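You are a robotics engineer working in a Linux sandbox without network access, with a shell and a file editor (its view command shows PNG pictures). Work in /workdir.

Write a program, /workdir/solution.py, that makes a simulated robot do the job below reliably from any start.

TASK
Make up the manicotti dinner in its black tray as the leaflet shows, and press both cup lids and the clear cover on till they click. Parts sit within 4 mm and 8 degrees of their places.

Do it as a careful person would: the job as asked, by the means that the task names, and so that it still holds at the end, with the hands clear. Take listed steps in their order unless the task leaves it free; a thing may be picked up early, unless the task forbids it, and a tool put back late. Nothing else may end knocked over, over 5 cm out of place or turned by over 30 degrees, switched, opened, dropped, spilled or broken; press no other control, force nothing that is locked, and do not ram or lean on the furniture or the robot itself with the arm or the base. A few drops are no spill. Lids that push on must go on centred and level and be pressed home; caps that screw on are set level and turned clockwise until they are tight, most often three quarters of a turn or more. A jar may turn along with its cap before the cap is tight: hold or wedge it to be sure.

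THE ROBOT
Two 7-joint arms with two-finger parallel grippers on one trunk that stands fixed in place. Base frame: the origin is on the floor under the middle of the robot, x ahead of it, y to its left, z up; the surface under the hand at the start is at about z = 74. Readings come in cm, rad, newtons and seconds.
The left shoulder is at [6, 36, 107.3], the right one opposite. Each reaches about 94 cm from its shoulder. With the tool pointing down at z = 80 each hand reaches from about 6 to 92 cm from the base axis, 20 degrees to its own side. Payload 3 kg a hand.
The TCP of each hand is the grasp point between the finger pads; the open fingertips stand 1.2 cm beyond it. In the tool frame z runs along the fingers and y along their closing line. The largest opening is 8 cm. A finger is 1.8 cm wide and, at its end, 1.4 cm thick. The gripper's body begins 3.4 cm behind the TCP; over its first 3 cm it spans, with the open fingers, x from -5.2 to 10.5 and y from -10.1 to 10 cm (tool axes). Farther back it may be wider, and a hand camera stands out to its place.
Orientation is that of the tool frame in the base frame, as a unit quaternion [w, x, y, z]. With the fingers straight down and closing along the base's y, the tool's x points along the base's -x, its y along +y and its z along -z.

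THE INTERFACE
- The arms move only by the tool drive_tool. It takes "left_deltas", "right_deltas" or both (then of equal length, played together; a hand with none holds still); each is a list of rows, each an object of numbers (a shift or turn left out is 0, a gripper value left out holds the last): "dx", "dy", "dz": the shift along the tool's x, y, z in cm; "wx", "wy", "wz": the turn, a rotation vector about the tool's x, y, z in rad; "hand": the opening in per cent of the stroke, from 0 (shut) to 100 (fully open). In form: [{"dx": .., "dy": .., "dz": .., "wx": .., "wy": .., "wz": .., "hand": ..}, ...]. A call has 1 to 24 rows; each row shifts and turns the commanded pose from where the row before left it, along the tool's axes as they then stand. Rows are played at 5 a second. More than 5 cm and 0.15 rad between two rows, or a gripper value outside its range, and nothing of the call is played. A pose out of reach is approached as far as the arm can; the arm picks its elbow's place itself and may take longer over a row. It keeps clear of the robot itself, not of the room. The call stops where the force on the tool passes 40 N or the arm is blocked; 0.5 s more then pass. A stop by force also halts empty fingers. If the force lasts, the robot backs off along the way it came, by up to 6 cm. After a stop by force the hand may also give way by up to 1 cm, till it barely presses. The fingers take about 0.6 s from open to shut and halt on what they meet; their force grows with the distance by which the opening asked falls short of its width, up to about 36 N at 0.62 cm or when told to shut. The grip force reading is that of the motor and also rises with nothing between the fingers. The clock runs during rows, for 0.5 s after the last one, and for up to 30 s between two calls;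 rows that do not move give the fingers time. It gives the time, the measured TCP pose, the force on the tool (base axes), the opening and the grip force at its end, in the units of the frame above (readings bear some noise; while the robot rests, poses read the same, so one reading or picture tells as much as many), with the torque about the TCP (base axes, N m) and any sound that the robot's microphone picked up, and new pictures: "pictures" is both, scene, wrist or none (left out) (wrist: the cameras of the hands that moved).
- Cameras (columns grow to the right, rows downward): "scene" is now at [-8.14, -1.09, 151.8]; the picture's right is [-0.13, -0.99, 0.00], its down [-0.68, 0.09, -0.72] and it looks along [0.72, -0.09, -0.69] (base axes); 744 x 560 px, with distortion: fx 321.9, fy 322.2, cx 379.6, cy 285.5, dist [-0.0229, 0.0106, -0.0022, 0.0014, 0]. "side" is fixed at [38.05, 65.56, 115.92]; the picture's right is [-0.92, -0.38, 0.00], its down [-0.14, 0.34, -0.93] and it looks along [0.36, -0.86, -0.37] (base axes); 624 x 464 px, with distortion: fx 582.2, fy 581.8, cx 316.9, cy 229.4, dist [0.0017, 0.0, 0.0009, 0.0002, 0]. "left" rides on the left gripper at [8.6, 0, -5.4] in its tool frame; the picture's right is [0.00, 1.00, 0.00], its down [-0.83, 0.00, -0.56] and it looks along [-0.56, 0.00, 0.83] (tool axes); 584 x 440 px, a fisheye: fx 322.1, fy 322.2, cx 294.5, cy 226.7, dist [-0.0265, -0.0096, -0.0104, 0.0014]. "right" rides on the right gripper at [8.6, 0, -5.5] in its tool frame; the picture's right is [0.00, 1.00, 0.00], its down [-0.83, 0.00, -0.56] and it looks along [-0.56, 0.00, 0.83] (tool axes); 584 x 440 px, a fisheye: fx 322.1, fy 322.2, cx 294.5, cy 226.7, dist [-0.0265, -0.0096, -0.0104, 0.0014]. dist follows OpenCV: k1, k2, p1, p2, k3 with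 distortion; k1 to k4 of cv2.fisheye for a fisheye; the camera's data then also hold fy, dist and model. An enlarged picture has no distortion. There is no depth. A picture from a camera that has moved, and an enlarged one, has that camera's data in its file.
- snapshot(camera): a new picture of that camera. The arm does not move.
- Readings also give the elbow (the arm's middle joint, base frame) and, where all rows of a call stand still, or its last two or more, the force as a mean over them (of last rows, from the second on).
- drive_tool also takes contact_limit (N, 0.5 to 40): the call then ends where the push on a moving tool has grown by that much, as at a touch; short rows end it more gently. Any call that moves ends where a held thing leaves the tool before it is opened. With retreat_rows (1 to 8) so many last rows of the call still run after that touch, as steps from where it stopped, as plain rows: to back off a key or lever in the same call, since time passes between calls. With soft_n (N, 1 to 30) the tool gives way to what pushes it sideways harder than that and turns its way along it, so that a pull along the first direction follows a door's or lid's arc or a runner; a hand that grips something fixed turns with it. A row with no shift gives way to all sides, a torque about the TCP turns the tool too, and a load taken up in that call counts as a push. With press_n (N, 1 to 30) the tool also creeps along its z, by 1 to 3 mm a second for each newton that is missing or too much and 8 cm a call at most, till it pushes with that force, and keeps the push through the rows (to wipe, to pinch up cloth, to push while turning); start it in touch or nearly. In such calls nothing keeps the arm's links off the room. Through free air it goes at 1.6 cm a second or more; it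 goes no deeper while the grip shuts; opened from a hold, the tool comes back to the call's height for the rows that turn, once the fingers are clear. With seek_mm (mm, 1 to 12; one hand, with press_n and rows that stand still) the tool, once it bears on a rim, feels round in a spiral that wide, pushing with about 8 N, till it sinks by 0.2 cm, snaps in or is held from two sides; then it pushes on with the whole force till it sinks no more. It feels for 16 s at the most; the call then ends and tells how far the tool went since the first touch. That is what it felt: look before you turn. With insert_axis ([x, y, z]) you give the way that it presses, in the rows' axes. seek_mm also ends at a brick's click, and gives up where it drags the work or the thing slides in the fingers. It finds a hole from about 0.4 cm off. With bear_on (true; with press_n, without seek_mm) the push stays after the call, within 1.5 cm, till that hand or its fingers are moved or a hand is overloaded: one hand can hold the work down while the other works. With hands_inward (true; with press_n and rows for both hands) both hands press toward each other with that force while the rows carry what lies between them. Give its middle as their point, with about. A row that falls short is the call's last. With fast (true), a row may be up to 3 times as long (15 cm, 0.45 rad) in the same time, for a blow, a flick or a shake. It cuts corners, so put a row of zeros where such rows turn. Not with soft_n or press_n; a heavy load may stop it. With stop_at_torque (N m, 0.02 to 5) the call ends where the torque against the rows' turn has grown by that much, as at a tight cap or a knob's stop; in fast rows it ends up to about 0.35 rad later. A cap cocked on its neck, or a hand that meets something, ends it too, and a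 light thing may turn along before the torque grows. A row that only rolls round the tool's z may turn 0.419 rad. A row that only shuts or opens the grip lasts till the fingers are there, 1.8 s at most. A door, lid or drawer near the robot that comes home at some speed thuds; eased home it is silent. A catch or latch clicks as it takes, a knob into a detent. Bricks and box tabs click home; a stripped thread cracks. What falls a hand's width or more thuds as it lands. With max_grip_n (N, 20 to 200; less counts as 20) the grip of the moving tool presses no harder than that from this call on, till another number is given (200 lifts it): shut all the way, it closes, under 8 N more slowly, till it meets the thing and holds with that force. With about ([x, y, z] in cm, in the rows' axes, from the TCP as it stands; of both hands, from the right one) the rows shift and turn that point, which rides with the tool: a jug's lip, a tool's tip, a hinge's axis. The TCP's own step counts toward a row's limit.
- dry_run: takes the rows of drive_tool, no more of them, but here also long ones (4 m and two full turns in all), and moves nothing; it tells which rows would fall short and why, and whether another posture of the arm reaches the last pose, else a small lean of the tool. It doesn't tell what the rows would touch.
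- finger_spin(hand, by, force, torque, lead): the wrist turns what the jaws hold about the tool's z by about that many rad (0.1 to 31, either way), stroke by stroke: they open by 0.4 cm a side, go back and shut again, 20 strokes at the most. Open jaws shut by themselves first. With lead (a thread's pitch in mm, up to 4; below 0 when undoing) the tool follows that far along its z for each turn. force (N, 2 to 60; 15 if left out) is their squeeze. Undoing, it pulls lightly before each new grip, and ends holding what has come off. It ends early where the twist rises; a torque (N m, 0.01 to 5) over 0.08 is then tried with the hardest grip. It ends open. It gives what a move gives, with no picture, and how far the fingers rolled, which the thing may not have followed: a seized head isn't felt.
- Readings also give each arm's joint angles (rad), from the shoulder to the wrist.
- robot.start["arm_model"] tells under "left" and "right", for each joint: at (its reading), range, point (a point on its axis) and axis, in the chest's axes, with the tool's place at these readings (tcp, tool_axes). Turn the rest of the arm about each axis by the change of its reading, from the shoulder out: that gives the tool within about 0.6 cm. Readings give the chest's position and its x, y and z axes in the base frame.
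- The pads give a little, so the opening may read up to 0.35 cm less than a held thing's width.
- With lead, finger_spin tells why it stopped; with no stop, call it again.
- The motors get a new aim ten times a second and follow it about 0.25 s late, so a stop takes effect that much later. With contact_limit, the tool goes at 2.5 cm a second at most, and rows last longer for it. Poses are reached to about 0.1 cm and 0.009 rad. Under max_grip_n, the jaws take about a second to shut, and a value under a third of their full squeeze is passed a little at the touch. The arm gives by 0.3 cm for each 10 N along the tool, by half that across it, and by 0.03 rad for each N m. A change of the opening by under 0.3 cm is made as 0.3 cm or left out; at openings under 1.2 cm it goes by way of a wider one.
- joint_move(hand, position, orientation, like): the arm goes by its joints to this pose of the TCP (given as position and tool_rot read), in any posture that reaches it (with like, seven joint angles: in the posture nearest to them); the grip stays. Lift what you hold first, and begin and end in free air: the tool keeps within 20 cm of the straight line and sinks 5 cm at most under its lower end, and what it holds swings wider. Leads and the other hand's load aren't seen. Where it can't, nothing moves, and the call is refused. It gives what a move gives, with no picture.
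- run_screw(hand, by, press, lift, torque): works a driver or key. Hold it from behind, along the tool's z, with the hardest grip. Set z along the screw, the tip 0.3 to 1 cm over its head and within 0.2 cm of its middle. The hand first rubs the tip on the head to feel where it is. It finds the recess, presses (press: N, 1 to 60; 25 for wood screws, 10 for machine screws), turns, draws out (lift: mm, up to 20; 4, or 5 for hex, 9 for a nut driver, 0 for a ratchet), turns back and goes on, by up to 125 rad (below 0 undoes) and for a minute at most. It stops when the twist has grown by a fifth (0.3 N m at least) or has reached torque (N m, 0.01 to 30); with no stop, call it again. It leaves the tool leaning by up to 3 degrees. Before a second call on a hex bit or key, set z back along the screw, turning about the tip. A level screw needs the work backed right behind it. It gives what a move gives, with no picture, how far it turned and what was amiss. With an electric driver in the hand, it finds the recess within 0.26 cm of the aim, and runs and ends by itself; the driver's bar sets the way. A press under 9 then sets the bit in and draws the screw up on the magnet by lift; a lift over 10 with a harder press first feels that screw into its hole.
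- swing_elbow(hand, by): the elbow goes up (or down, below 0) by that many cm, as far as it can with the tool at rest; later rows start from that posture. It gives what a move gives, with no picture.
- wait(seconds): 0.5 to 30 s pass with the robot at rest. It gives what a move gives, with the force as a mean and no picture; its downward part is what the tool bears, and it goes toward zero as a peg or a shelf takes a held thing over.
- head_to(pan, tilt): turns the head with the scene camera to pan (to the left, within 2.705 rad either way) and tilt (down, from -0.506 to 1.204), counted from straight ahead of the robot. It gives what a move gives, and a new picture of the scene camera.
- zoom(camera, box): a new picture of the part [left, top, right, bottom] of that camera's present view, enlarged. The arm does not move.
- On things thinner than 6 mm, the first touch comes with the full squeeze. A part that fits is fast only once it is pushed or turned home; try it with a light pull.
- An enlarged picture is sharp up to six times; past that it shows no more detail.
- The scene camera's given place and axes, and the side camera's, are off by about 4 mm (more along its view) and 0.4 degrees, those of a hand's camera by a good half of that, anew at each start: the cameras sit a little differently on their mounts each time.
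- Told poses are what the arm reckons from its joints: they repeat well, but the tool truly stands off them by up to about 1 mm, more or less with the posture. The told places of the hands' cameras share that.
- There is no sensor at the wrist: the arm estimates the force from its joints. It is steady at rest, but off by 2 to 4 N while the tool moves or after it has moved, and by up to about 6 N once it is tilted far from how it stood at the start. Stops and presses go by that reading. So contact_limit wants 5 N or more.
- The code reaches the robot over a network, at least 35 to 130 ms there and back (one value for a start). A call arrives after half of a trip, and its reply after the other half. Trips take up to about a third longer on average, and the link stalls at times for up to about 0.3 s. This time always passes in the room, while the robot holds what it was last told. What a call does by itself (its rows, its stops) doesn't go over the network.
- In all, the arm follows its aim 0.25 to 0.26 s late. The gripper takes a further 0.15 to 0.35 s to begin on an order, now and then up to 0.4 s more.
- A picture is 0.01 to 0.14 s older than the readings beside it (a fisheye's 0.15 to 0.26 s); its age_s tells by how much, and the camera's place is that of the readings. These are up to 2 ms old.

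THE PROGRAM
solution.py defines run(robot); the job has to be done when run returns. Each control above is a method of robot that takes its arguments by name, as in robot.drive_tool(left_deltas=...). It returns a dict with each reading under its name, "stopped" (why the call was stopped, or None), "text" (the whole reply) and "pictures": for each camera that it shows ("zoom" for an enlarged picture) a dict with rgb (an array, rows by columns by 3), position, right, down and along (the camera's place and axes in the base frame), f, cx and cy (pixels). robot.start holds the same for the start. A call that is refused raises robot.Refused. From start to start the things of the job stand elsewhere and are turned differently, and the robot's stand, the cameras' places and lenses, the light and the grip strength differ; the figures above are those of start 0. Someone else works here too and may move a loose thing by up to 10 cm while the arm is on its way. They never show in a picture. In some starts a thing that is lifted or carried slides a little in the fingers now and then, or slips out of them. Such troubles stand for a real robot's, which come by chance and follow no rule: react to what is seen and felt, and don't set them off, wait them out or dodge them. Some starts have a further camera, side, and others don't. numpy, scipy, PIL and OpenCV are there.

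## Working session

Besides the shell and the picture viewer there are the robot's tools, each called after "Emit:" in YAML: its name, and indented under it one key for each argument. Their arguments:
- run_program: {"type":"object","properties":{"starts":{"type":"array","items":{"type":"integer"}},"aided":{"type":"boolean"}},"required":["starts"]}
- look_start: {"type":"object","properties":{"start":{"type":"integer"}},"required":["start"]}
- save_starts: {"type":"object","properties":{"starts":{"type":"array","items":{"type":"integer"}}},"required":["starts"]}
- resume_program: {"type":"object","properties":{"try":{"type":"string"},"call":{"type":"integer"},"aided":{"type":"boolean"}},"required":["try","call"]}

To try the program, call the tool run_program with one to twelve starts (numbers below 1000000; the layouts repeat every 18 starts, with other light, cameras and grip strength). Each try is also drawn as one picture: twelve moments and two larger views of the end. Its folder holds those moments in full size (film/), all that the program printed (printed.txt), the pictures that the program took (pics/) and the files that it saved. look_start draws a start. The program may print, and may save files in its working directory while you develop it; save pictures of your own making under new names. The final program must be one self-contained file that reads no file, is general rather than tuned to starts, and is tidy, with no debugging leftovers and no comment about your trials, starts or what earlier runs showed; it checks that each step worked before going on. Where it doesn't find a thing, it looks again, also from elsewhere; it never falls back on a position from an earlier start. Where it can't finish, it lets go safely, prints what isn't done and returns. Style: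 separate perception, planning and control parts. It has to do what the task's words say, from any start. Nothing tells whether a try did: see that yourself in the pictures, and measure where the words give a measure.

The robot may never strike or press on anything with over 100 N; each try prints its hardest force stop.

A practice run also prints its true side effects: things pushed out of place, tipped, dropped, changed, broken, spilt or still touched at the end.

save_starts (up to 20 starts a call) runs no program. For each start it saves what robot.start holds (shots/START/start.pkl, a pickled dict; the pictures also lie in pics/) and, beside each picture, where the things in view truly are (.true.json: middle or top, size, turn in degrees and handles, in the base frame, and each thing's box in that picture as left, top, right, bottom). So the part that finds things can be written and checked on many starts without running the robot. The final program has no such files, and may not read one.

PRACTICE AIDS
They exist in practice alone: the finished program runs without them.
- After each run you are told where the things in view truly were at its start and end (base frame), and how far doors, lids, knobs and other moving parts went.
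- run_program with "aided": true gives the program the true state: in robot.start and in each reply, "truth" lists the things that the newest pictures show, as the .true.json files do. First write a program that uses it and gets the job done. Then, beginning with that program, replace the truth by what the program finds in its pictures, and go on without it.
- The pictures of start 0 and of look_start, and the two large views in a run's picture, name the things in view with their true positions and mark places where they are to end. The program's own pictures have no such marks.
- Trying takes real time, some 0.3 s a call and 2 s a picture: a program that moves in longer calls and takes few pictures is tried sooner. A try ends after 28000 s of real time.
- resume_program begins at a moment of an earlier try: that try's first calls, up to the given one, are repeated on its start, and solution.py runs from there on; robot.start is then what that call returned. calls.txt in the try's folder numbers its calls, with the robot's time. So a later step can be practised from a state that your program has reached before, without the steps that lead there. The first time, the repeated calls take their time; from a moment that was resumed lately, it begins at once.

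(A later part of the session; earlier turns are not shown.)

View /tmp/c1.png

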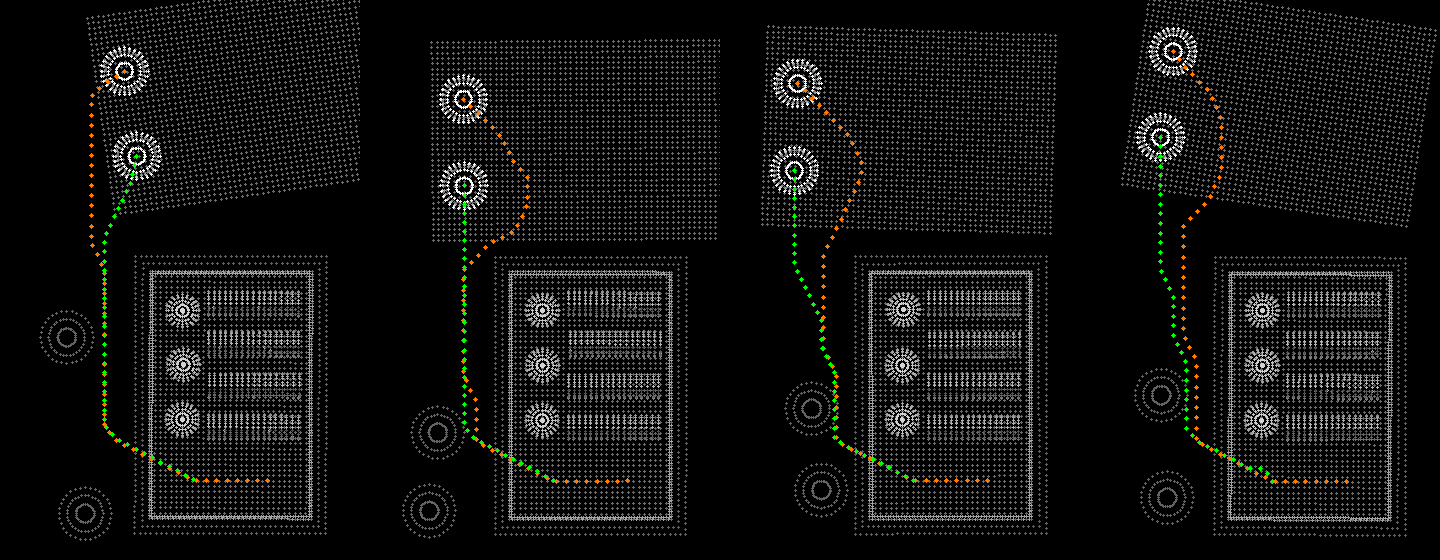

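```bash
cd /workdir && ls && ls dev src && wc -l src/*.py && cat dev/build.sh && cat dev/sub.py
```

```text
dev
pics
runs
shots
solution.py
src
start0
v
dev:
aided.py
base.py
build.sh
cam0.py
cases.pkl
colours.pkl
colours.py
cupdrops.py
data.py
drops.py
exp_cup.py
hooks.py
lib.py
lib2.py
mkcases.py
mkresume.py
mounts.pkl
reg_far.py
reg_far2.py
reg_head.py
reg_near.py
reg_study.py
resume.py
sub.py
traycal.py

src:
a_geometry.py
b_things.py
c_vision.py
d_world.py
e_planning.py
f_control.py
  113 src/a_geometry.py
  175 src/b_things.py
  416 src/c_vision.py
  344 src/d_world.py
  308 src/e_planning.py
  438 src/f_control.py
 1794 total
#!/bin/sh
# usage: build.sh [extra files appended]
cd /workdir && cat src/[a-f]*.py "$@" > /tmp/solution.new && cp /tmp/solution.new solution.py && python -c "import solution" && wc -l solution.py
def sub(p,*pairs):
    p='/workdir/src/'+p; s=open(p).read()
    for a,b in zip(pairs[::2],pairs[1::2]):
        assert s.count(a)==1,(p,a,s.count(a))
        s=s.replace(a,b)
    open(p,'w').write(s)
def between(p,a,b,new):
    p='/workdir/src/'+p; s=open(p).read()
    assert s.count(a)==1,(p,a,s.count(a)); i=s.index(a); j=s.index(b,i) if b else len(s)
    open(p,'w').write(s[:i]+new+s[j:])
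```

```bash
cd /workdir && cat src/e_planning.py
```

```text
# ======================================================================================
# Planning
# ======================================================================================

PITCHES = (-16, -8, 0, 4, 8, 12, 15)            # degrees that the fingers lean away from the hand's camera
SLANTED_HOLDS = [(pitch, shift * np.sign(pitch), height)    # for a part that has tipped or turned over
                 for pitch in range(-150, 151, 10) for shift in (0, 0.8)
                 for height in ((1.0, 0.5) if abs(pitch) <= 90 else (-0.3, -0.7))]
MOST_LEAN = 52
WRIST_RANGE = (-120, 112)
LEAST_REACH, LEAST_ROOM = 0.6, 0.2
STOPOVER_COST = 1.5
LANE = 6.5                                      # how far in front of the tray a cup may be carried
ROLLING_STROKE = 2.6                            # after this a round part has rolled out from under the fingers


def pointing_down(point, yaw=0.0, pitch=0.0):
    return Pose(point, turn(Z, yaw) @ turn(Y, -pitch) @ DOWN)


def bearing(side, point):
    """The direction, in degrees, in which the point lies from that arm's shoulder."""
    x, y, _ = point - SHOULDER[side]
    return np.degrees(np.arctan2(y, x))


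def spare_reach(side, tool):
    """How much farther the arm could stretch at that pose of its tool."""
    along = tool.R[:, 2]
    wrist = tool.p - WRIST_TO_TCP * along - SHOULDER[side]
    depth = wrist @ along
    return ARM_LENGTH - np.hypot(depth, np.sqrt(wrist @ wrist - depth ** 2) - WRIST_OFFSET)


def wrist_roll(side, tool):
    """About how the arm's last joint stands at that pose of its tool, in degrees."""
    roll = SIDES[side] * (Pose(R=tool.R @ DOWN).yaw - bearing(side, tool.p))
    return (roll + 225) % 360 - 225


def lean_of(tool):
    return angle_between(tool.R[:, 2], -Z)


def able_hands(tool):
    return [side for side in SIDES if lean_of(tool) < MOST_LEAN
            and spare_reach(side, tool) > LEAST_REACH and WRIST_RANGE[0] < wrist_roll(side, tool) < WRIST_RANGE[1]]


def posture_cost(side, tool):
    return 0.025 * lean_of(tool) + 0.003 * abs(wrist_roll(side, tool)) + 1.5 * max(1.8 - spare_reach(side, tool), 0)


def finger_room(tool, width, obstacles):
    """How far each finger can open from a part of that width; below zero where the hand doesn't fit."""
    local = tool.inverse().apply(obstacles)
    high = local[local[:, 2] < PALM_Z + 0.5]
    if any(((high > low - 0.5) & (high < top + 0.5)).all(1).any() for low, top in HAND_BOXES):
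        return -np.inf
    if tool.apply(hand_points(width))[:, 2].min() < TABLE_Z + 0.05:
        return -np.inf
    x, y, z = np.abs(local[:, 0]), np.abs(local[:, 1]) - width / 2, local[:, 2]
    beside = (x < FINGER_HALF_WIDTH + 0.25) & (y > 0.05) & (z < FINGER[0][0])
    heights, _, backs = np.array(FINGER[::-1]).T
    return np.min(y[beside] - np.interp(z[beside], heights, backs), initial=2.0)


@dataclass
class Grasp:
    tool: Pose
    room: float
    cost: float


def grasps(form, pose, obstacles, tools=None, holds=None):
    """The best grasp of a part at that pose for each way to hold it: hand, pitch, shift, height and end.

    tools, the present poses of the hands, makes those grasps cheaper that need little turning.
    holds lists the pitches, shifts and heights to try in place of the usual ones.
    """
    near = obstacles[np.linalg.norm((obstacles - pose.p)[:, :2], axis=1) < 17]
    near = near[near[:, 2] > pose.p[2] - 3]
    best = {}
    holds = itertools.product(PITCHES, form.shifts, form.heights) if holds is None else holds
    for (pitch, shift, height), spin in itertools.product(holds, form.spins):
        point = (height + 0.5 * abs(np.sin(np.radians(pitch)))) * Z - shift * turn(Z, spin)[:, 0]
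        tool = pose @ pointing_down(point, spin, pitch)
        able = able_hands(tool)
        room = finger_room(tool, form.width, near) if able else 0
        for side in able if room > LEAST_ROOM else ():
            cost = (posture_cost(side, tool) + 0.12 * abs(shift) + 4 * abs(height - form.heights[0])
                    + 1.5 * max(1.0 - room, 0) + 4 * max(0.45 - room, 0)
                    + (0.004 * tools[side].gap(tool)[1] if tools else 0))
            way = (side, pitch, shift, height, spin if form is DOME else 0)
            if way not in best or cost < best[way].cost:
                best[way] = Grasp(tool, room, cost)
    return best


@dataclass
class Move:
    """One hand takes a part and sets it in a seat; cost includes what is left to do after that."""

    side: str
    part: Part
    seat: Seat
    pick: Grasp
    place: Grasp
    cost: float


def cheapest_way(picks, places):
    """The cost and the way to hold a part that suit both ends of a move best."""
    return min(((pick.cost + places[way].cost, way) for way, pick in picks.items() if way in places),
               default=(np.inf, None))


def board_spots(world, part, margin):
    """A few places on the board, near the right arm, where a part has that much free board around it."""
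    if world.board is None or part.form is DOME:
        return []
    half = BOARD_HALF - np.abs(part.form.body[:, :2]).max(0) - margin
    height = BOARD_THICKNESS + part.form.foot
    poses = [world.board @ Pose(point) for point in lattice([*-half, height], [*half, height], 2.5)]
    poses.sort(key=lambda pose: np.linalg.norm(pose.p - SHOULDER["right"]))
    return list(itertools.islice((pose for pose in poses if world.is_free(part, pose, margin)), 0, 6, 2))


def stopovers(world, part, seat):
    """Empty seats and free spots on the board where a part can wait for the other hand."""
    seats = [other for other in world.seats if other.kind.form is part.form and other is not seat
             and not other.clicks and world.is_free(part, world.seat_pose(other), 0.3)]
    spots = [Seat("board", part.kind, world.tray.inverse() @ pose) for pose in board_spots(world, part, 1.5)]
    return [stop for stop in seats + spots if np.linalg.norm(world.seat_pose(stop).p - part.pose.p) > 1.5]


def plan_righting(world, part, tools):
    """A move that takes a tipped cup or lid at a slant and leaves it on the board so that it stands up.

    Where that can't be done at once, a cup is first laid on its side there.
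    """
    form, obstacles = part.form, world.obstacles(without=part)
    picks = grasps(form, part.pose, obstacles, tools, SLANTED_HOLDS)
    holds = {way[1:4] for way in picks}
    for leans in ((np.eye(3), *leans_all_round(20)), leans_all_round(*CUP_ON_SIDE) if form is CUP else ()):
        moves = []
        for spot, lean in itertools.product(board_spots(world, part, 4.0)[:1], leans):
            pose = spot @ Pose(-((form.body @ lean[2]).min() + form.foot) * Z, lean)
            there = grasps(form, pose, obstacles, holds=holds)
            cost, way = cheapest_way(picks, there)
            if way:
                stop = Seat("board", part.kind, world.tray.inverse() @ pose)
                moves.append(Move(way[0], part, stop, picks[way], there[way], cost))
        if moves:
            return min(moves, key=lambda move: move.cost)
    return None


def plan_move(world, part, seat, tools):
    """The next move that brings the part to its seat, straight or by a stopover; None if there is none."""
    if part.form in (CUP, DISC) and tilt_of(part.form, part.pose) > TIPPED:
        return plan_righting(world, part, tools)
    obstacles = world.obstacles(without=part)
    picks = grasps(part.form, part.pose, obstacles, tools)
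    places = grasps(part.form, world.seat_pose(seat), obstacles)
    cost, way = cheapest_way(picks, places)
    move = way and Move(way[0], part, seat, picks[way], places[way], cost)
    for stop in stopovers(world, part, seat) if picks and cost > STOPOVER_COST else ():
        there = grasps(part.form, world.seat_pose(stop), obstacles)
        first, way = cheapest_way(picks, there)
        total = first + cheapest_way(there, places)[0] + STOPOVER_COST * (1 if stop in world.seats else 2)
        if total < cost:
            cost, move = total, Move(way[0], part, stop, picks[way], there[way], total)
    return move


def poses_over(part, height):
    """The hands that reach a point that high over the part and their poses there, the easiest first."""
    options = []
    for pitch, shift, spin in itertools.product(PITCHES, part.form.shifts, part.form.spins):
        tool = part.pose @ pointing_down(height * Z - shift * turn(Z, spin)[:, 0], spin, pitch)
        options += [(posture_cost(side, tool) + 0.12 * shift, side, tool) for side in able_hands(tool)]
    return [option[1:] for option in sorted(options, key=lambda option: option[0])]


@dataclass
class Drag:
    """Shut fingers, at the pose tool, bear on a part's top and draw it along by a level vector."""

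    side: str
    tool: Pose
    by: np.ndarray


def plan_drag(world, part):
    """The drag that gets a hemmed-in part to where it is easiest to take; None if there is none."""
    form, obstacles = part.form, world.obstacles(without=part)
    options = []
    for direction in circle(1, 8) @ turn(Z, part.pose.yaw).T if form not in (CUP, DOME) else ():
        rolls = form is BALL or form is ROLL and abs(direction @ part.pose.R[:, 0]) < 0.9
        for length in range(2, 6 if rolls else 20, 2):
            poses = [part.pose.shifted(gone * direction) for gone in (length - 1, length)]
            if max(form.overlap(pose, obstacles) for pose in poses) > form.overlap(part.pose, obstacles) + 0.25:
                break
            costs = [grasp.cost for grasp in grasps(form, poses[-1], obstacles).values()]
            stroke = ROLLING_STROKE if rolls else length
            options.append((min(costs, default=np.inf) + 0.2 * length, stroke * direction))
    for cost, by in sorted(options, key=lambda option: option[0]):
        for side, tool in poses_over(part, form.foot + FINGER[0][0]) if cost < np.inf else ():
            path = [tool.shifted(share * by + 0.2 * Z) for share in np.linspace(0, 1, 8)]
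            if all(side in able_hands(pose) and finger_room(pose, 0, obstacles) > 0 for pose in path):
                return Drag(side, tool, by)
    return None


def setting_pose(form, tool, held, goal):
    """The pose of the tool, near the given one, that brings a part held like that to the goal."""
    now = (tool @ held).R
    if form is DOME:
        correction = goal.R @ now.T
    elif form is ROLL:
        correction = swing(now[:, 0], goal.R[:, 0] * np.sign(now[:, 0] @ goal.R[:, 0]))
    else:
        correction = np.eye(3) if form is BALL else swing(now[:, 2], goal.R[:, 2])
    return Pose(goal.p - correction @ tool.R @ held.p, correction @ tool.R)


class Relief:
    """The height of what stands on the table, widened by a centimetre all round."""

    SIZE, CELL = 400, 0.5

    def __init__(self, obstacles):
        heights = np.full((self.SIZE, self.SIZE), TABLE_Z, np.float32)
        np.maximum.at(heights, self.cells(obstacles), obstacles[:, 2])
        self.heights = cv2.dilate(heights, np.ones((5, 5)))

    def cells(self, points):
        cells = np.rint((points - WORK_MIDDLE)[:, :2] / self.CELL).astype(int) + self.SIZE // 2
        return tuple(cells.clip(0, self.SIZE - 1).T)

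    def safe_height(self, tool, bulk):
        """The lowest height of the TCP at which bulk, points in the tool's frame, clears everything."""
        points = tool.apply(bulk)
        return tool.p[2] + (self.heights[self.cells(points)] - points[:, 2]).max()


def at_least(pose, height):
    return pose.shifted(max(height - pose.p[2], 0) * Z)


def midway(side, start, end):
    """The pose halfway between two, turned the way round that the wrist can go."""
    middle = start.toward(end, 0.5)
    roll = wrist_roll(side, start) - wrist_roll(side, end)
    long_way = abs(roll + SIDES[side] * (bearing(side, start.p) - bearing(side, end.p))) > 180
    return Pose(middle.p, turn(Z, 180 * long_way) @ middle.R)


def route(side, start, end, bulk, relief, margin):
    """Poses that take the tool up, across and down to end, no higher than it must go."""
    ways = []
    for detour in (0, 4, 8):
        corners = [start, midway(side, start, end).shifted(-detour * X), end]
        height = margin + max(relief.safe_height(a.toward(b, share), bulk) for a, b in zip(corners, corners[1:])
                              for share in np.linspace(0, 1, 14))
        ways.append((height + 0.2 * detour, [at_least(pose, height) for pose in corners] + [end]))
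    return min(ways, key=lambda way: way[0])[1]


def lowest_track(side, start, end, bulk, relief, front):
    """Points from start to end, behind x = front and in the arm's reach, that keep to low ground."""
    ends = np.array([start.p, end.p]) * [1, 1, 0]
    low, high = ends.min(0) - 3 * Y, ends.max(0) + 3 * Y + 6 * X
    points = np.vstack([ends, lattice([min(low[0], front), low[1], 0], high, 1.5)])
    stretch = np.linalg.norm((points - SHOULDER[side])[:, :2], axis=1)
    points = points[stretch <= stretch[:2].max() + 0.5]
    heights = np.array([relief.safe_height(Pose(point, start.R), bulk) for point in points])
    tolls = (heights - heights.min() + 1) ** 2 + 4
    steps = cKDTree(points).sparse_distance_matrix(cKDTree(points), 3.4).toarray()
    _, onward = dijkstra(steps * np.maximum.outer(tolls, tolls), indices=1, return_predecessors=True)
    track = [0]
    while onward[track[-1]] >= 0:
        track.append(onward[track[-1]])
    return points[track[:-1] + [1] if len(track) > 1 else [0, 1]]


def low_route(side, start, end, bulk, relief, margin, front):
    """Poses that take a load which mustn't fall far to end, close over the lowest ground there is."""
    track = lowest_track(side, start, end, bulk, relief, front)
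    marks = np.append(0, np.cumsum(np.linalg.norm(np.diff(track, axis=0), axis=1)))
    middle, poses = midway(side, start, end), []
    for share in np.linspace(0, 1, 12 + int(marks[-1] / 1.4)):
        turned = start.toward(middle, 2 * share) if share < 0.5 else middle.toward(end, 2 * share - 1)
        poses.append(Pose([np.interp(share * marks[-1], marks, values) for values in track.T], turned.R))
    points = np.array([pose.p for pose in poses])
    heights = margin + np.array([relief.safe_height(pose, bulk) for pose in poses])
    dips = np.maximum(np.linalg.norm(points[:, None] - points, axis=2) - 1.5, 0)
    return [pose.shifted(height * Z) for pose, height in zip(poses, (heights - dips).max(1))] + [end]


def lookout(side, point, turned=0):
    """A pose over the point, or as near it as the arm reaches, turned so far from the way the arm points."""
    while spare_reach(side, pointing_down(point)) < 3:
        point = point + 0.5 * unit((SHOULDER[side] - point) * [1, 1, 0])
    return pointing_down(point, bearing(side, point) + turned)
```

```bash
cd /workdir && cat src/f_control.py
```

```text
# ======================================================================================
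# Control
# ======================================================================================

PARKED = {side: pointing_down([60, 58 * sign, 100]) for side, sign in SIDES.items()}
LOOKOUTS = {"left": [pointing_down([72, y, TABLE_Z + 22]) for y in (24, 2)],
            "right": [pointing_down([72, y, TABLE_Z + 22]) for y in (-20, -44)]}
MOST_ROWS, ROW_TURN = 24, 7.0
TOUCH_N, DRAG_N = 5, 5
LEAST_GRIP_N, LOST_GRIP_N = 3.0, 0.6
PRESS_N = (14, 22, 30)
HOVER = 2.2
MOVES_PER_SEAT, MOST_SEARCHES = 16, 5


class Mishap(Exception):
    """A step went wrong in a way that a fresh look may put right."""


class OutOfSight(Mishap):
    """A part isn't where it was thought to be."""


class Unfinished(Exception):
    """The job can't be brought to its end."""


class Arm:
    """One arm with its gripper and its camera."""

    def __init__(self, robot, side):
        self.robot, self.side, self.reply = robot, side, robot.start
        self.aim = self.pose
        self.mount = np.zeros(6)
        self.hold = None            # the opening at which it holds a part
        self.clicked = False

    @property
    def pose(self):
        w, x, y, z = self.reply[f"{self.side}_tool_rot"]
        return Pose(self.reply[f"{self.side}_position"], Rotation.from_quat([x, y, z, w]).as_matrix())

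    @property
    def opening(self):
        return self.reply[f"{self.side}_grip_width"]

    @property
    def grip_force(self):
        return self.reply[f"{self.side}_grasp_force"]

    def drive(self, rows, end, **options):
        """Play rows that lead to the pose end. Tells if they ran through."""
        self.reply = self.robot.drive_tool(**{f"{self.side}_deltas": rows}, **options)
        self.clicked |= "snap" in self.reply["text"]
        distance, angle = end.gap(self.pose)
        lost_track = self.reply["stopped"] or "press_n" in options or distance > 0.3 or angle > 1.5
        self.aim = end.toward(self.pose, 1.0 if lost_track else 0.3)
        if self.hold is not None and (self.opening < self.hold - 0.5 or self.grip_force < LOST_GRIP_N):
            self.hold = None
            raise Mishap("the part slipped out of the fingers")
        return not self.reply["stopped"]

    def follow(self, poses, step, **options):
        """Go through the poses in rows of at most step. Tells if the arm got there unstopped."""
        stops = [self.aim]
        for goal in poses:
            start, (distance, angle) = stops[-1], stops[-1].gap(goal)
            count = int(np.ceil(max(distance / step, angle / ROW_TURN) - 0.002))
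            stops += [start.toward(goal, (i + 1) / count) for i in range(count)]
        for first in range(0, len(stops) - 1, MOST_ROWS):
            batch = stops[first:first + MOST_ROWS + 1]
            changes = [a.inverse() @ b for a, b in zip(batch, batch[1:])]
            rows = [dict(zip(("dx", "dy", "dz", "wx", "wy", "wz"),
                             map(float, [*change.p, *Rotation.from_matrix(change.R).as_rotvec()])))
                    for change in changes]
            if not self.drive(rows, batch[-1], **options):
                return False
        return True

    def go(self, *poses, step=4.0):
        if not self.follow(poses, step):
            raise Mishap(f"the {self.side} arm was stopped on its way")

    def feel_toward(self, goal):
        """Creep to the goal, or till the tool touches something."""
        self.follow([goal], 0.3, contact_limit=TOUCH_N)

    def open_to(self, opening):
        self.hold = None
        if abs(opening - self.opening) > 0.1:
            self.drive([{"hand": float(100 * min(opening / FULL_OPENING, 1))}, {}], self.aim)

    def close_on(self, form):
        self.clicked = False
        self.drive([{"hand": 100 * form.shut_to / FULL_OPENING}, {}, {}], self.aim, max_grip_n=form.squeeze)
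        if self.grip_force < LEAST_GRIP_N or abs(self.opening - form.width) > 0.55:
            self.open_to(max(self.opening, form.width) + 0.45)
            raise Mishap("the fingers missed the part")
        self.hold = self.opening

    def press(self, force, **options):
        self.drive([{}] * 8, self.aim, press_n=force, **options)

    def raise_elbow(self):
        """Swing the elbow back up if it has strayed to one side, where it could meet the room."""
        ahead, elbow = (point - SHOULDER[self.side] for point in (self.pose.p, self.reply[f"{self.side}_elbow"]))
        if abs(elbow @ unit(np.cross(Z, ahead))) > 6:
            self.reply = self.robot.swing_elbow(hand=self.side, by=20)

    def look(self):
        self.reply = self.robot.wait(seconds=0.5)
        picture = self.robot.snapshot(camera=self.side)["pictures"][self.side]
        return View(picture, self.pose, self.opening).mounted(self.mount)


class Head:
    """The scene camera."""

    def __init__(self, robot):
        self.robot, self.mount = robot, np.zeros(6)

    def overview(self):
        x, y, z = WORK_MIDDLE - self.robot.start["pictures"]["scene"]["position"]
        reply = self.robot.head_to(pan=float(np.arctan2(y, x)), tilt=float(np.arctan2(-z, np.hypot(x, y))))
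        return View(reply["pictures"]["scene"]).mounted(self.mount)

    def close_ups(self, overview):
        """Enlarged views of the left, middle and right of the table, each with the middle of what it shows."""
        looks = []
        for y in (30, -1, -32):
            middle = WORK_MIDDLE + y * Y
            pixel, half = overview.project(middle + Z), 0.27 * overview.focal * np.array([1, 0.75])
            reply = self.robot.zoom(camera="scene", box=[int(v) for v in (*(pixel - half), *(pixel + half))])
            looks.append((View(reply["pictures"]["zoom"]).mounted(self.mount), middle[:2], (24, 18)))
        return looks


class Cook:
    """Does the job step by step and checks each step."""

    def __init__(self, robot):
        self.world, self.head = World(), Head(robot)
        self.arms = {side: Arm(robot, side) for side in SIDES}

    def make_dinner(self):
        """Keep working on the first empty seat of the leaflet till there is none."""
        self.set_up()
        tries, upset, sought = dict.fromkeys(self.world.seats, 0), False, 0
        while empty := [seat for seat in self.world.seats if seat.part is None]:
            seat = empty[0]
            tries[seat] += 1
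            if tries[seat] > MOVES_PER_SEAT or sought > MOST_SEARCHES:
                raise Unfinished(f"no {seat.kind.name} could be set in the {seat.name}")
            try:
                if upset:
                    self.let_go()
                    self.survey(thorough=sought > 1)
                if not seat.clicks or self.inspect():
                    self.advance(seat)
                upset, sought = False, 0
            except Mishap as mishap:
                print(f"{seat.kind.name} for the {seat.name}: {mishap}")
                upset, sought = True, sought + 1 if isinstance(mishap, OutOfSight) else 0
            if not sought:
                self.world.in_vain.clear()

    # ---- moving about ----

    def travel(self, arm, goal):
        """Take an empty hand to the goal, over everything on the table."""
        if np.linalg.norm((goal.p - arm.aim.p)[:2]) < 1 and goal.gap(arm.aim)[1] < 5:
            return arm.go(goal)
        relief = Relief(self.world.obstacles())
        poses = route(arm.side, arm.aim, goal, hand_points(FULL_OPENING), relief, 2.5)
        arm.go(*[at_least(pose, TABLE_Z + 10) for pose in poses[:-1]], goal)

    def park(self, *sides):
        for arm in (self.arms[side] for side in sides):
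            if arm.aim.gap(PARKED[arm.side])[0] > 1:
                self.travel(arm, PARKED[arm.side])
                arm.open_to(FULL_OPENING)
                arm.raise_elbow()

    def take_arm(self, side):
        self.park(*(other for other in SIDES if other != side))
        return self.arms[side]

    def hover(self, arm, pose):
        """Take an open hand to that pose, or as much higher as the things around ask for."""
        relief = Relief(self.world.obstacles())
        self.travel(arm, at_least(pose, relief.safe_height(pose, hand_points(FULL_OPENING)) + 0.8))
        arm.open_to(FULL_OPENING)

    def look_from(self, arm, pose):
        self.hover(arm, pose)
        return arm.look()

    def let_go(self):
        """Set down whatever a hand still holds, and lift the hands off the work."""
        for arm in self.arms.values():
            if arm.hold is not None:
                opening, arm.hold = arm.hold + 0.6, None
                arm.feel_toward(arm.aim.shifted((TABLE_Z + 1.4 - arm.aim.p[2]) * Z))
                arm.open_to(opening)
            arm.follow([at_least(arm.aim, TABLE_Z + 10)], 1.5)

    # ---- getting to know the table ----

    def hand_looks(self):
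        for side, poses in LOOKOUTS.items():
            for pose in poses:
                yield self.look_from(self.take_arm(side), pose), pose.p[:2], (20, 15)

    def set_up(self):
        """Find the tray, set the cameras right by it, and find all else."""
        world = self.world
        self.park(*SIDES)
        overview = self.head.overview()
        close_ups = [look[0] for look in self.head.close_ups(overview)]
        if not (world.find_tray(overview, close_ups)
                or any(world.find_tray(view, [view]) for view, *_ in self.hand_looks())):
            raise Unfinished("the tray is nowhere to be seen")
        for side in SIDES:
            self.set_camera_right(self.take_arm(side))
        self.head.mount = calibrate_head(close_ups, world.tray)
        self.survey()

    def set_camera_right(self, arm):
        """Find the error of the mount of the arm's camera, and with it the tray's exact pose."""
        world = self.world
        for height in (12, 15, 18):
            views = [self.look_from(arm, lookout(arm.side, world.tray.p + height * Z, turned))
                     for turned in (-55, 55, 0)]
            tray, mount, quality = calibrate_hand(views, world.tray)
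            if quality > 0.7:
                world.tray, world.tray_home, arm.mount = tray, tray, mount
                return
        raise Unfinished(f"the {arm.side} hand's camera can't make out the tray")

    def survey(self, thorough=False):
        """Find the loose parts from the head, and also from the hands if need be."""
        self.park(*SIDES)
        overview = self.head.overview()
        looks = self.head.close_ups(overview)
        self.world.find_board(overview)
        self.world.find_loose_parts(looks)
        if thorough or len(self.world.parts) < len(self.world.seats):
            self.world.find_loose_parts(looks + list(self.hand_looks()))

    def inspect(self):
        """Check from above that the parts are still in their seats, unless a loose one hides them. Tells if so."""
        world = self.world
        if any(world.over_tray(part.pose.apply(part.form.body)).any() for kind in KINDS for part in world.loose(kind)):
            return True
        arm = self.take_arm("right")
        filled_seats = [seat for seat in world.seats if seat.part is not None]
        doubtful = [seat for seat in filled_seats if not any(other.under is seat for other in filled_seats)]
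        for yaw in (0, -60, 60):
            if doubtful:
                view = self.look_from(arm, pointing_down(world.tray.p + 13 * Z, world.tray.yaw + yaw))
                world.see_tray(view)
                doubtful = [seat for seat in doubtful if not world.confirm(view, seat)]
        for seat in doubtful:
            seat.part = None
        if doubtful:
            self.survey()
        return not doubtful

    # ---- one seat ----

    def plan(self, part, seat):
        return plan_move(self.world, part, seat, {side: arm.aim for side, arm in self.arms.items()})

    def advance(self, seat):
        """Bring a part to the seat, or to a stopover on its way there."""
        world = self.world
        parts = world.loose(seat.kind)
        if not parts:
            raise OutOfSight("none is in sight")
        parts = [part for part in parts if world.over_tray(part.pose.p)] or parts
        moves = [move for move in (self.plan(part, seat) for part in parts if world.lies_flat(part)) if move]
        first = min(moves, key=lambda move: move.cost + 0.1 * move.pick.tool.gap(move.place.tool)[0], default=None)
        move = first and self.close_in(first, seat)
        if move is None and seat.part is None:
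            move = self.look_all_round(first.part if first else parts[0], seat)
        if move is not None:
            arm = self.arms[move.side]
            held = self.pick(arm, move)
            self.carry(arm, move, held)
            self.place(arm, move, held)
            self.check(arm, move, seat)

    def found_seated(self, part, seat):
        """Whether the part lies in the seat already; if so, it counts as seated from now on."""
        if not seat.clicks and self.world.is_in(part, seat):
            seat.part = part
        return seat.part is part

    def close_in(self, move, seat):
        """Measure the part from ever nearer till it lies still. Gives the move, if all is plain and there is one."""
        world, part, height, within = self.world, move.part, 7.0, FAR_OFF
        for _ in range(6):
            before, looked = part.pose, move
            view = self.look_from(self.take_arm(move.side), move.pick.tool.shifted(height * Z))
            if world.see_part(view, part, within) < part.form.sure_fit or not world.lies_flat(part):
                break
            world.see_neighbours(view, part)
            move = None if self.found_seated(part, seat) else self.plan(part, seat)
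            if move is None:
                break
            shift, turned = looked.pick.tool.gap(move.pick.tool)
            still = np.linalg.norm(part.pose.p - before.p) < 0.35
            if height < 5 and still and move.side == looked.side and turned < 20:
                return move
            height, within = (3.5, NEARBY) if shift < 4 and move.side == looked.side else (7.0, FAR_OFF)
        return None

    def look_all_round(self, part, seat):
        """Measure a part that lies awkwardly from three sides. Gives the move, or draws the part into the open."""
        arm = self.take_arm(min(SIDES, key=lambda side: np.linalg.norm(part.pose.p - SHOULDER[side])))
        point, height = part.pose.p, part.form.heights[0] + 6 + 2 * (len(self.world.in_vain) % 3)
        views = [self.look_from(arm, lookout(arm.side, point + height * Z, turned)) for turned in (-65, 65, 0)]
        if not self.world.study(views, part):
            self.world.in_vain.append(point)
            raise OutOfSight("it isn't where it was")
        self.world.see_neighbours(views[-1], part)
        if self.found_seated(part, seat):
            return None
        move = self.plan(part, seat)
        if move is None:
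            self.drag(part)
        else:
            self.hover(self.take_arm(move.side), move.pick.tool.shifted(-4 * move.pick.tool.R[:, 2]))
        return move

    def drag(self, part):
        """Draw a part that no hand can take to where one can."""
        drag = plan_drag(self.world, part)
        if drag is None:
            raise Mishap("no hand can take it")
        arm = self.take_arm(drag.side)
        self.travel(arm, drag.tool.shifted(2 * Z))
        arm.open_to(0)
        arm.feel_toward(drag.tool.shifted(-0.6 * Z))
        arm.follow([arm.aim.shifted(drag.by)], 0.4, press_n=DRAG_N)
        arm.go(arm.aim.shifted(3 * Z), step=1.0)
        part.pose = part.pose.shifted(drag.by)

    def pick(self, arm, move):
        """Take the part. Gives its pose in the tool's frame."""
        tool, form = move.pick.tool, move.part.form
        above = tool.shifted(tool.R[:, 2] * (arm.aim.p[2] - tool.p[2]) / tool.R[2, 2])
        arm.go(above)
        arm.open_to(form.width + min(move.pick.room, 1.8))
        for aside, slack in ((0, 0.3), (0, 0.3), (0.17, 0.5), (-0.17, 0.5)):
            if aside:
                short = (tool.p - arm.pose.p) @ tool.R[:, 2]
                arm.go(arm.aim @ Pose(-0.6 * Z), tool @ Pose([0, aside, -0.6 - short]), step=0.6)
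            arm.feel_toward(tool @ Pose(aside * Y))
            if (tool.p - arm.pose.p) @ tool.R[:, 2] < slack:
                arm.close_on(form)
                return tool.inverse() @ move.part.pose
        arm.go(above, step=1.0)
        raise Mishap("the fingers came down on something")

    def carry(self, arm, move, held):
        """Bring the held part over its seat; a standing cup, which a fall may tip over, on the lowest way."""
        part, body = move.part, held.apply(move.part.form.body)
        trip = (arm.side, arm.aim, move.place.tool.shifted(HOVER * Z), np.vstack([body, hand_points(arm.hold)]),
                Relief(self.world.obstacles(without=part)), 1.0 + 0.08 * np.linalg.norm(body, axis=1).max())
        if part.form is CUP and tilt_of(CUP, part.pose) <= TIPPED:
            arm.go(*low_route(*trip, front=self.world.tray.p[0] - TRAY_HALF[0] - LANE), step=1.5)
        else:
            arm.go(*route(*trip), step=1.5)

    def line_up(self, arm, move, held):
        """Measure the held part and the tray in one picture. Gives the tool's pose that seats the part."""
        part = move.part
        for _ in range(3):
            view = arm.look()
            seen, quality = measure_held(view, part.kind, arm.pose, held)
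            held = seen if quality > 0.35 else held
            part.pose = arm.pose @ held
            if part.kind is not COVER:
                self.world.see_tray(view, part)
            goal = setting_pose(part.form, move.place.tool, held, self.world.seat_pose(move.seat))
            shift, turned = arm.pose.gap(goal.shifted(HOVER * Z))
            arm.go(goal.shifted(HOVER * Z), step=1.0)
            if shift < 0.5 and turned < 1.5:
                break
        return goal

    def place(self, arm, move, held):
        """Lower the part into its seat, press it home if it has to click, and let it go."""
        seat, form = move.seat, move.part.form
        goal = self.line_up(arm, move, held)
        for offset in (0 * X, 0.2 * X, -0.2 * X, 0.2 * Y, -0.2 * Y):
            aim = goal.shifted(self.world.tray.R @ offset)
            if offset.any():
                arm.go(arm.aim.shifted(0.6 * Z), aim.shifted(1.5 * Z), step=0.6)
            arm.feel_toward(aim.shifted(-0.25 * Z))
            if arm.pose.p[2] - goal.p[2] < 0.45:
                break
        for force in PRESS_N:
            if seat.clicks and not arm.clicked:
                arm.press(force)
        if seat.clicks and not arm.clicked:
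            arm.press(PRESS_N[-1], seek_mm=3)
        arm.open_to(form.width + np.clip(move.place.room, 0.45, 0.9))
        arm.go(arm.aim.shifted(-3 * arm.aim.R[:, 2]), step=1.0)
        move.part.pose = self.world.seat_pose(seat)

    def check(self, arm, move, seat):
        """See where the part lies now; it counts as seated if that is right and it clicked where it must."""
        world, part = self.world, move.part
        view = self.look_from(arm, move.place.tool.shifted(5 * Z))
        if part.kind is not COVER:
            world.see_tray(view)
        seen = world.see_part(view, part, NEARBY)
        if move.seat is seat and (arm.clicked if seat.clicks else seen and world.is_in(part, seat)):
            seat.part = part


def run(robot):
    cook = Cook(robot)
    try:
        cook.make_dinner()
    except (Mishap, Unfinished, robot.Refused) as trouble:
        print(f"Giving up: {trouble}.")
    try:
        cook.let_go()
        cook.park(*SIDES)
    except (Mishap, robot.Refused) as trouble:
        print(f"The hands couldn't be parked: {trouble}.")
    missing = [f"{seat.kind.name} ({seat.name})" for seat in cook.world.seats if seat.part is None]
    print("Not done: " + ", ".join(missing) if missing else "The dinner is made up; lids and cover clicked home.")
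```

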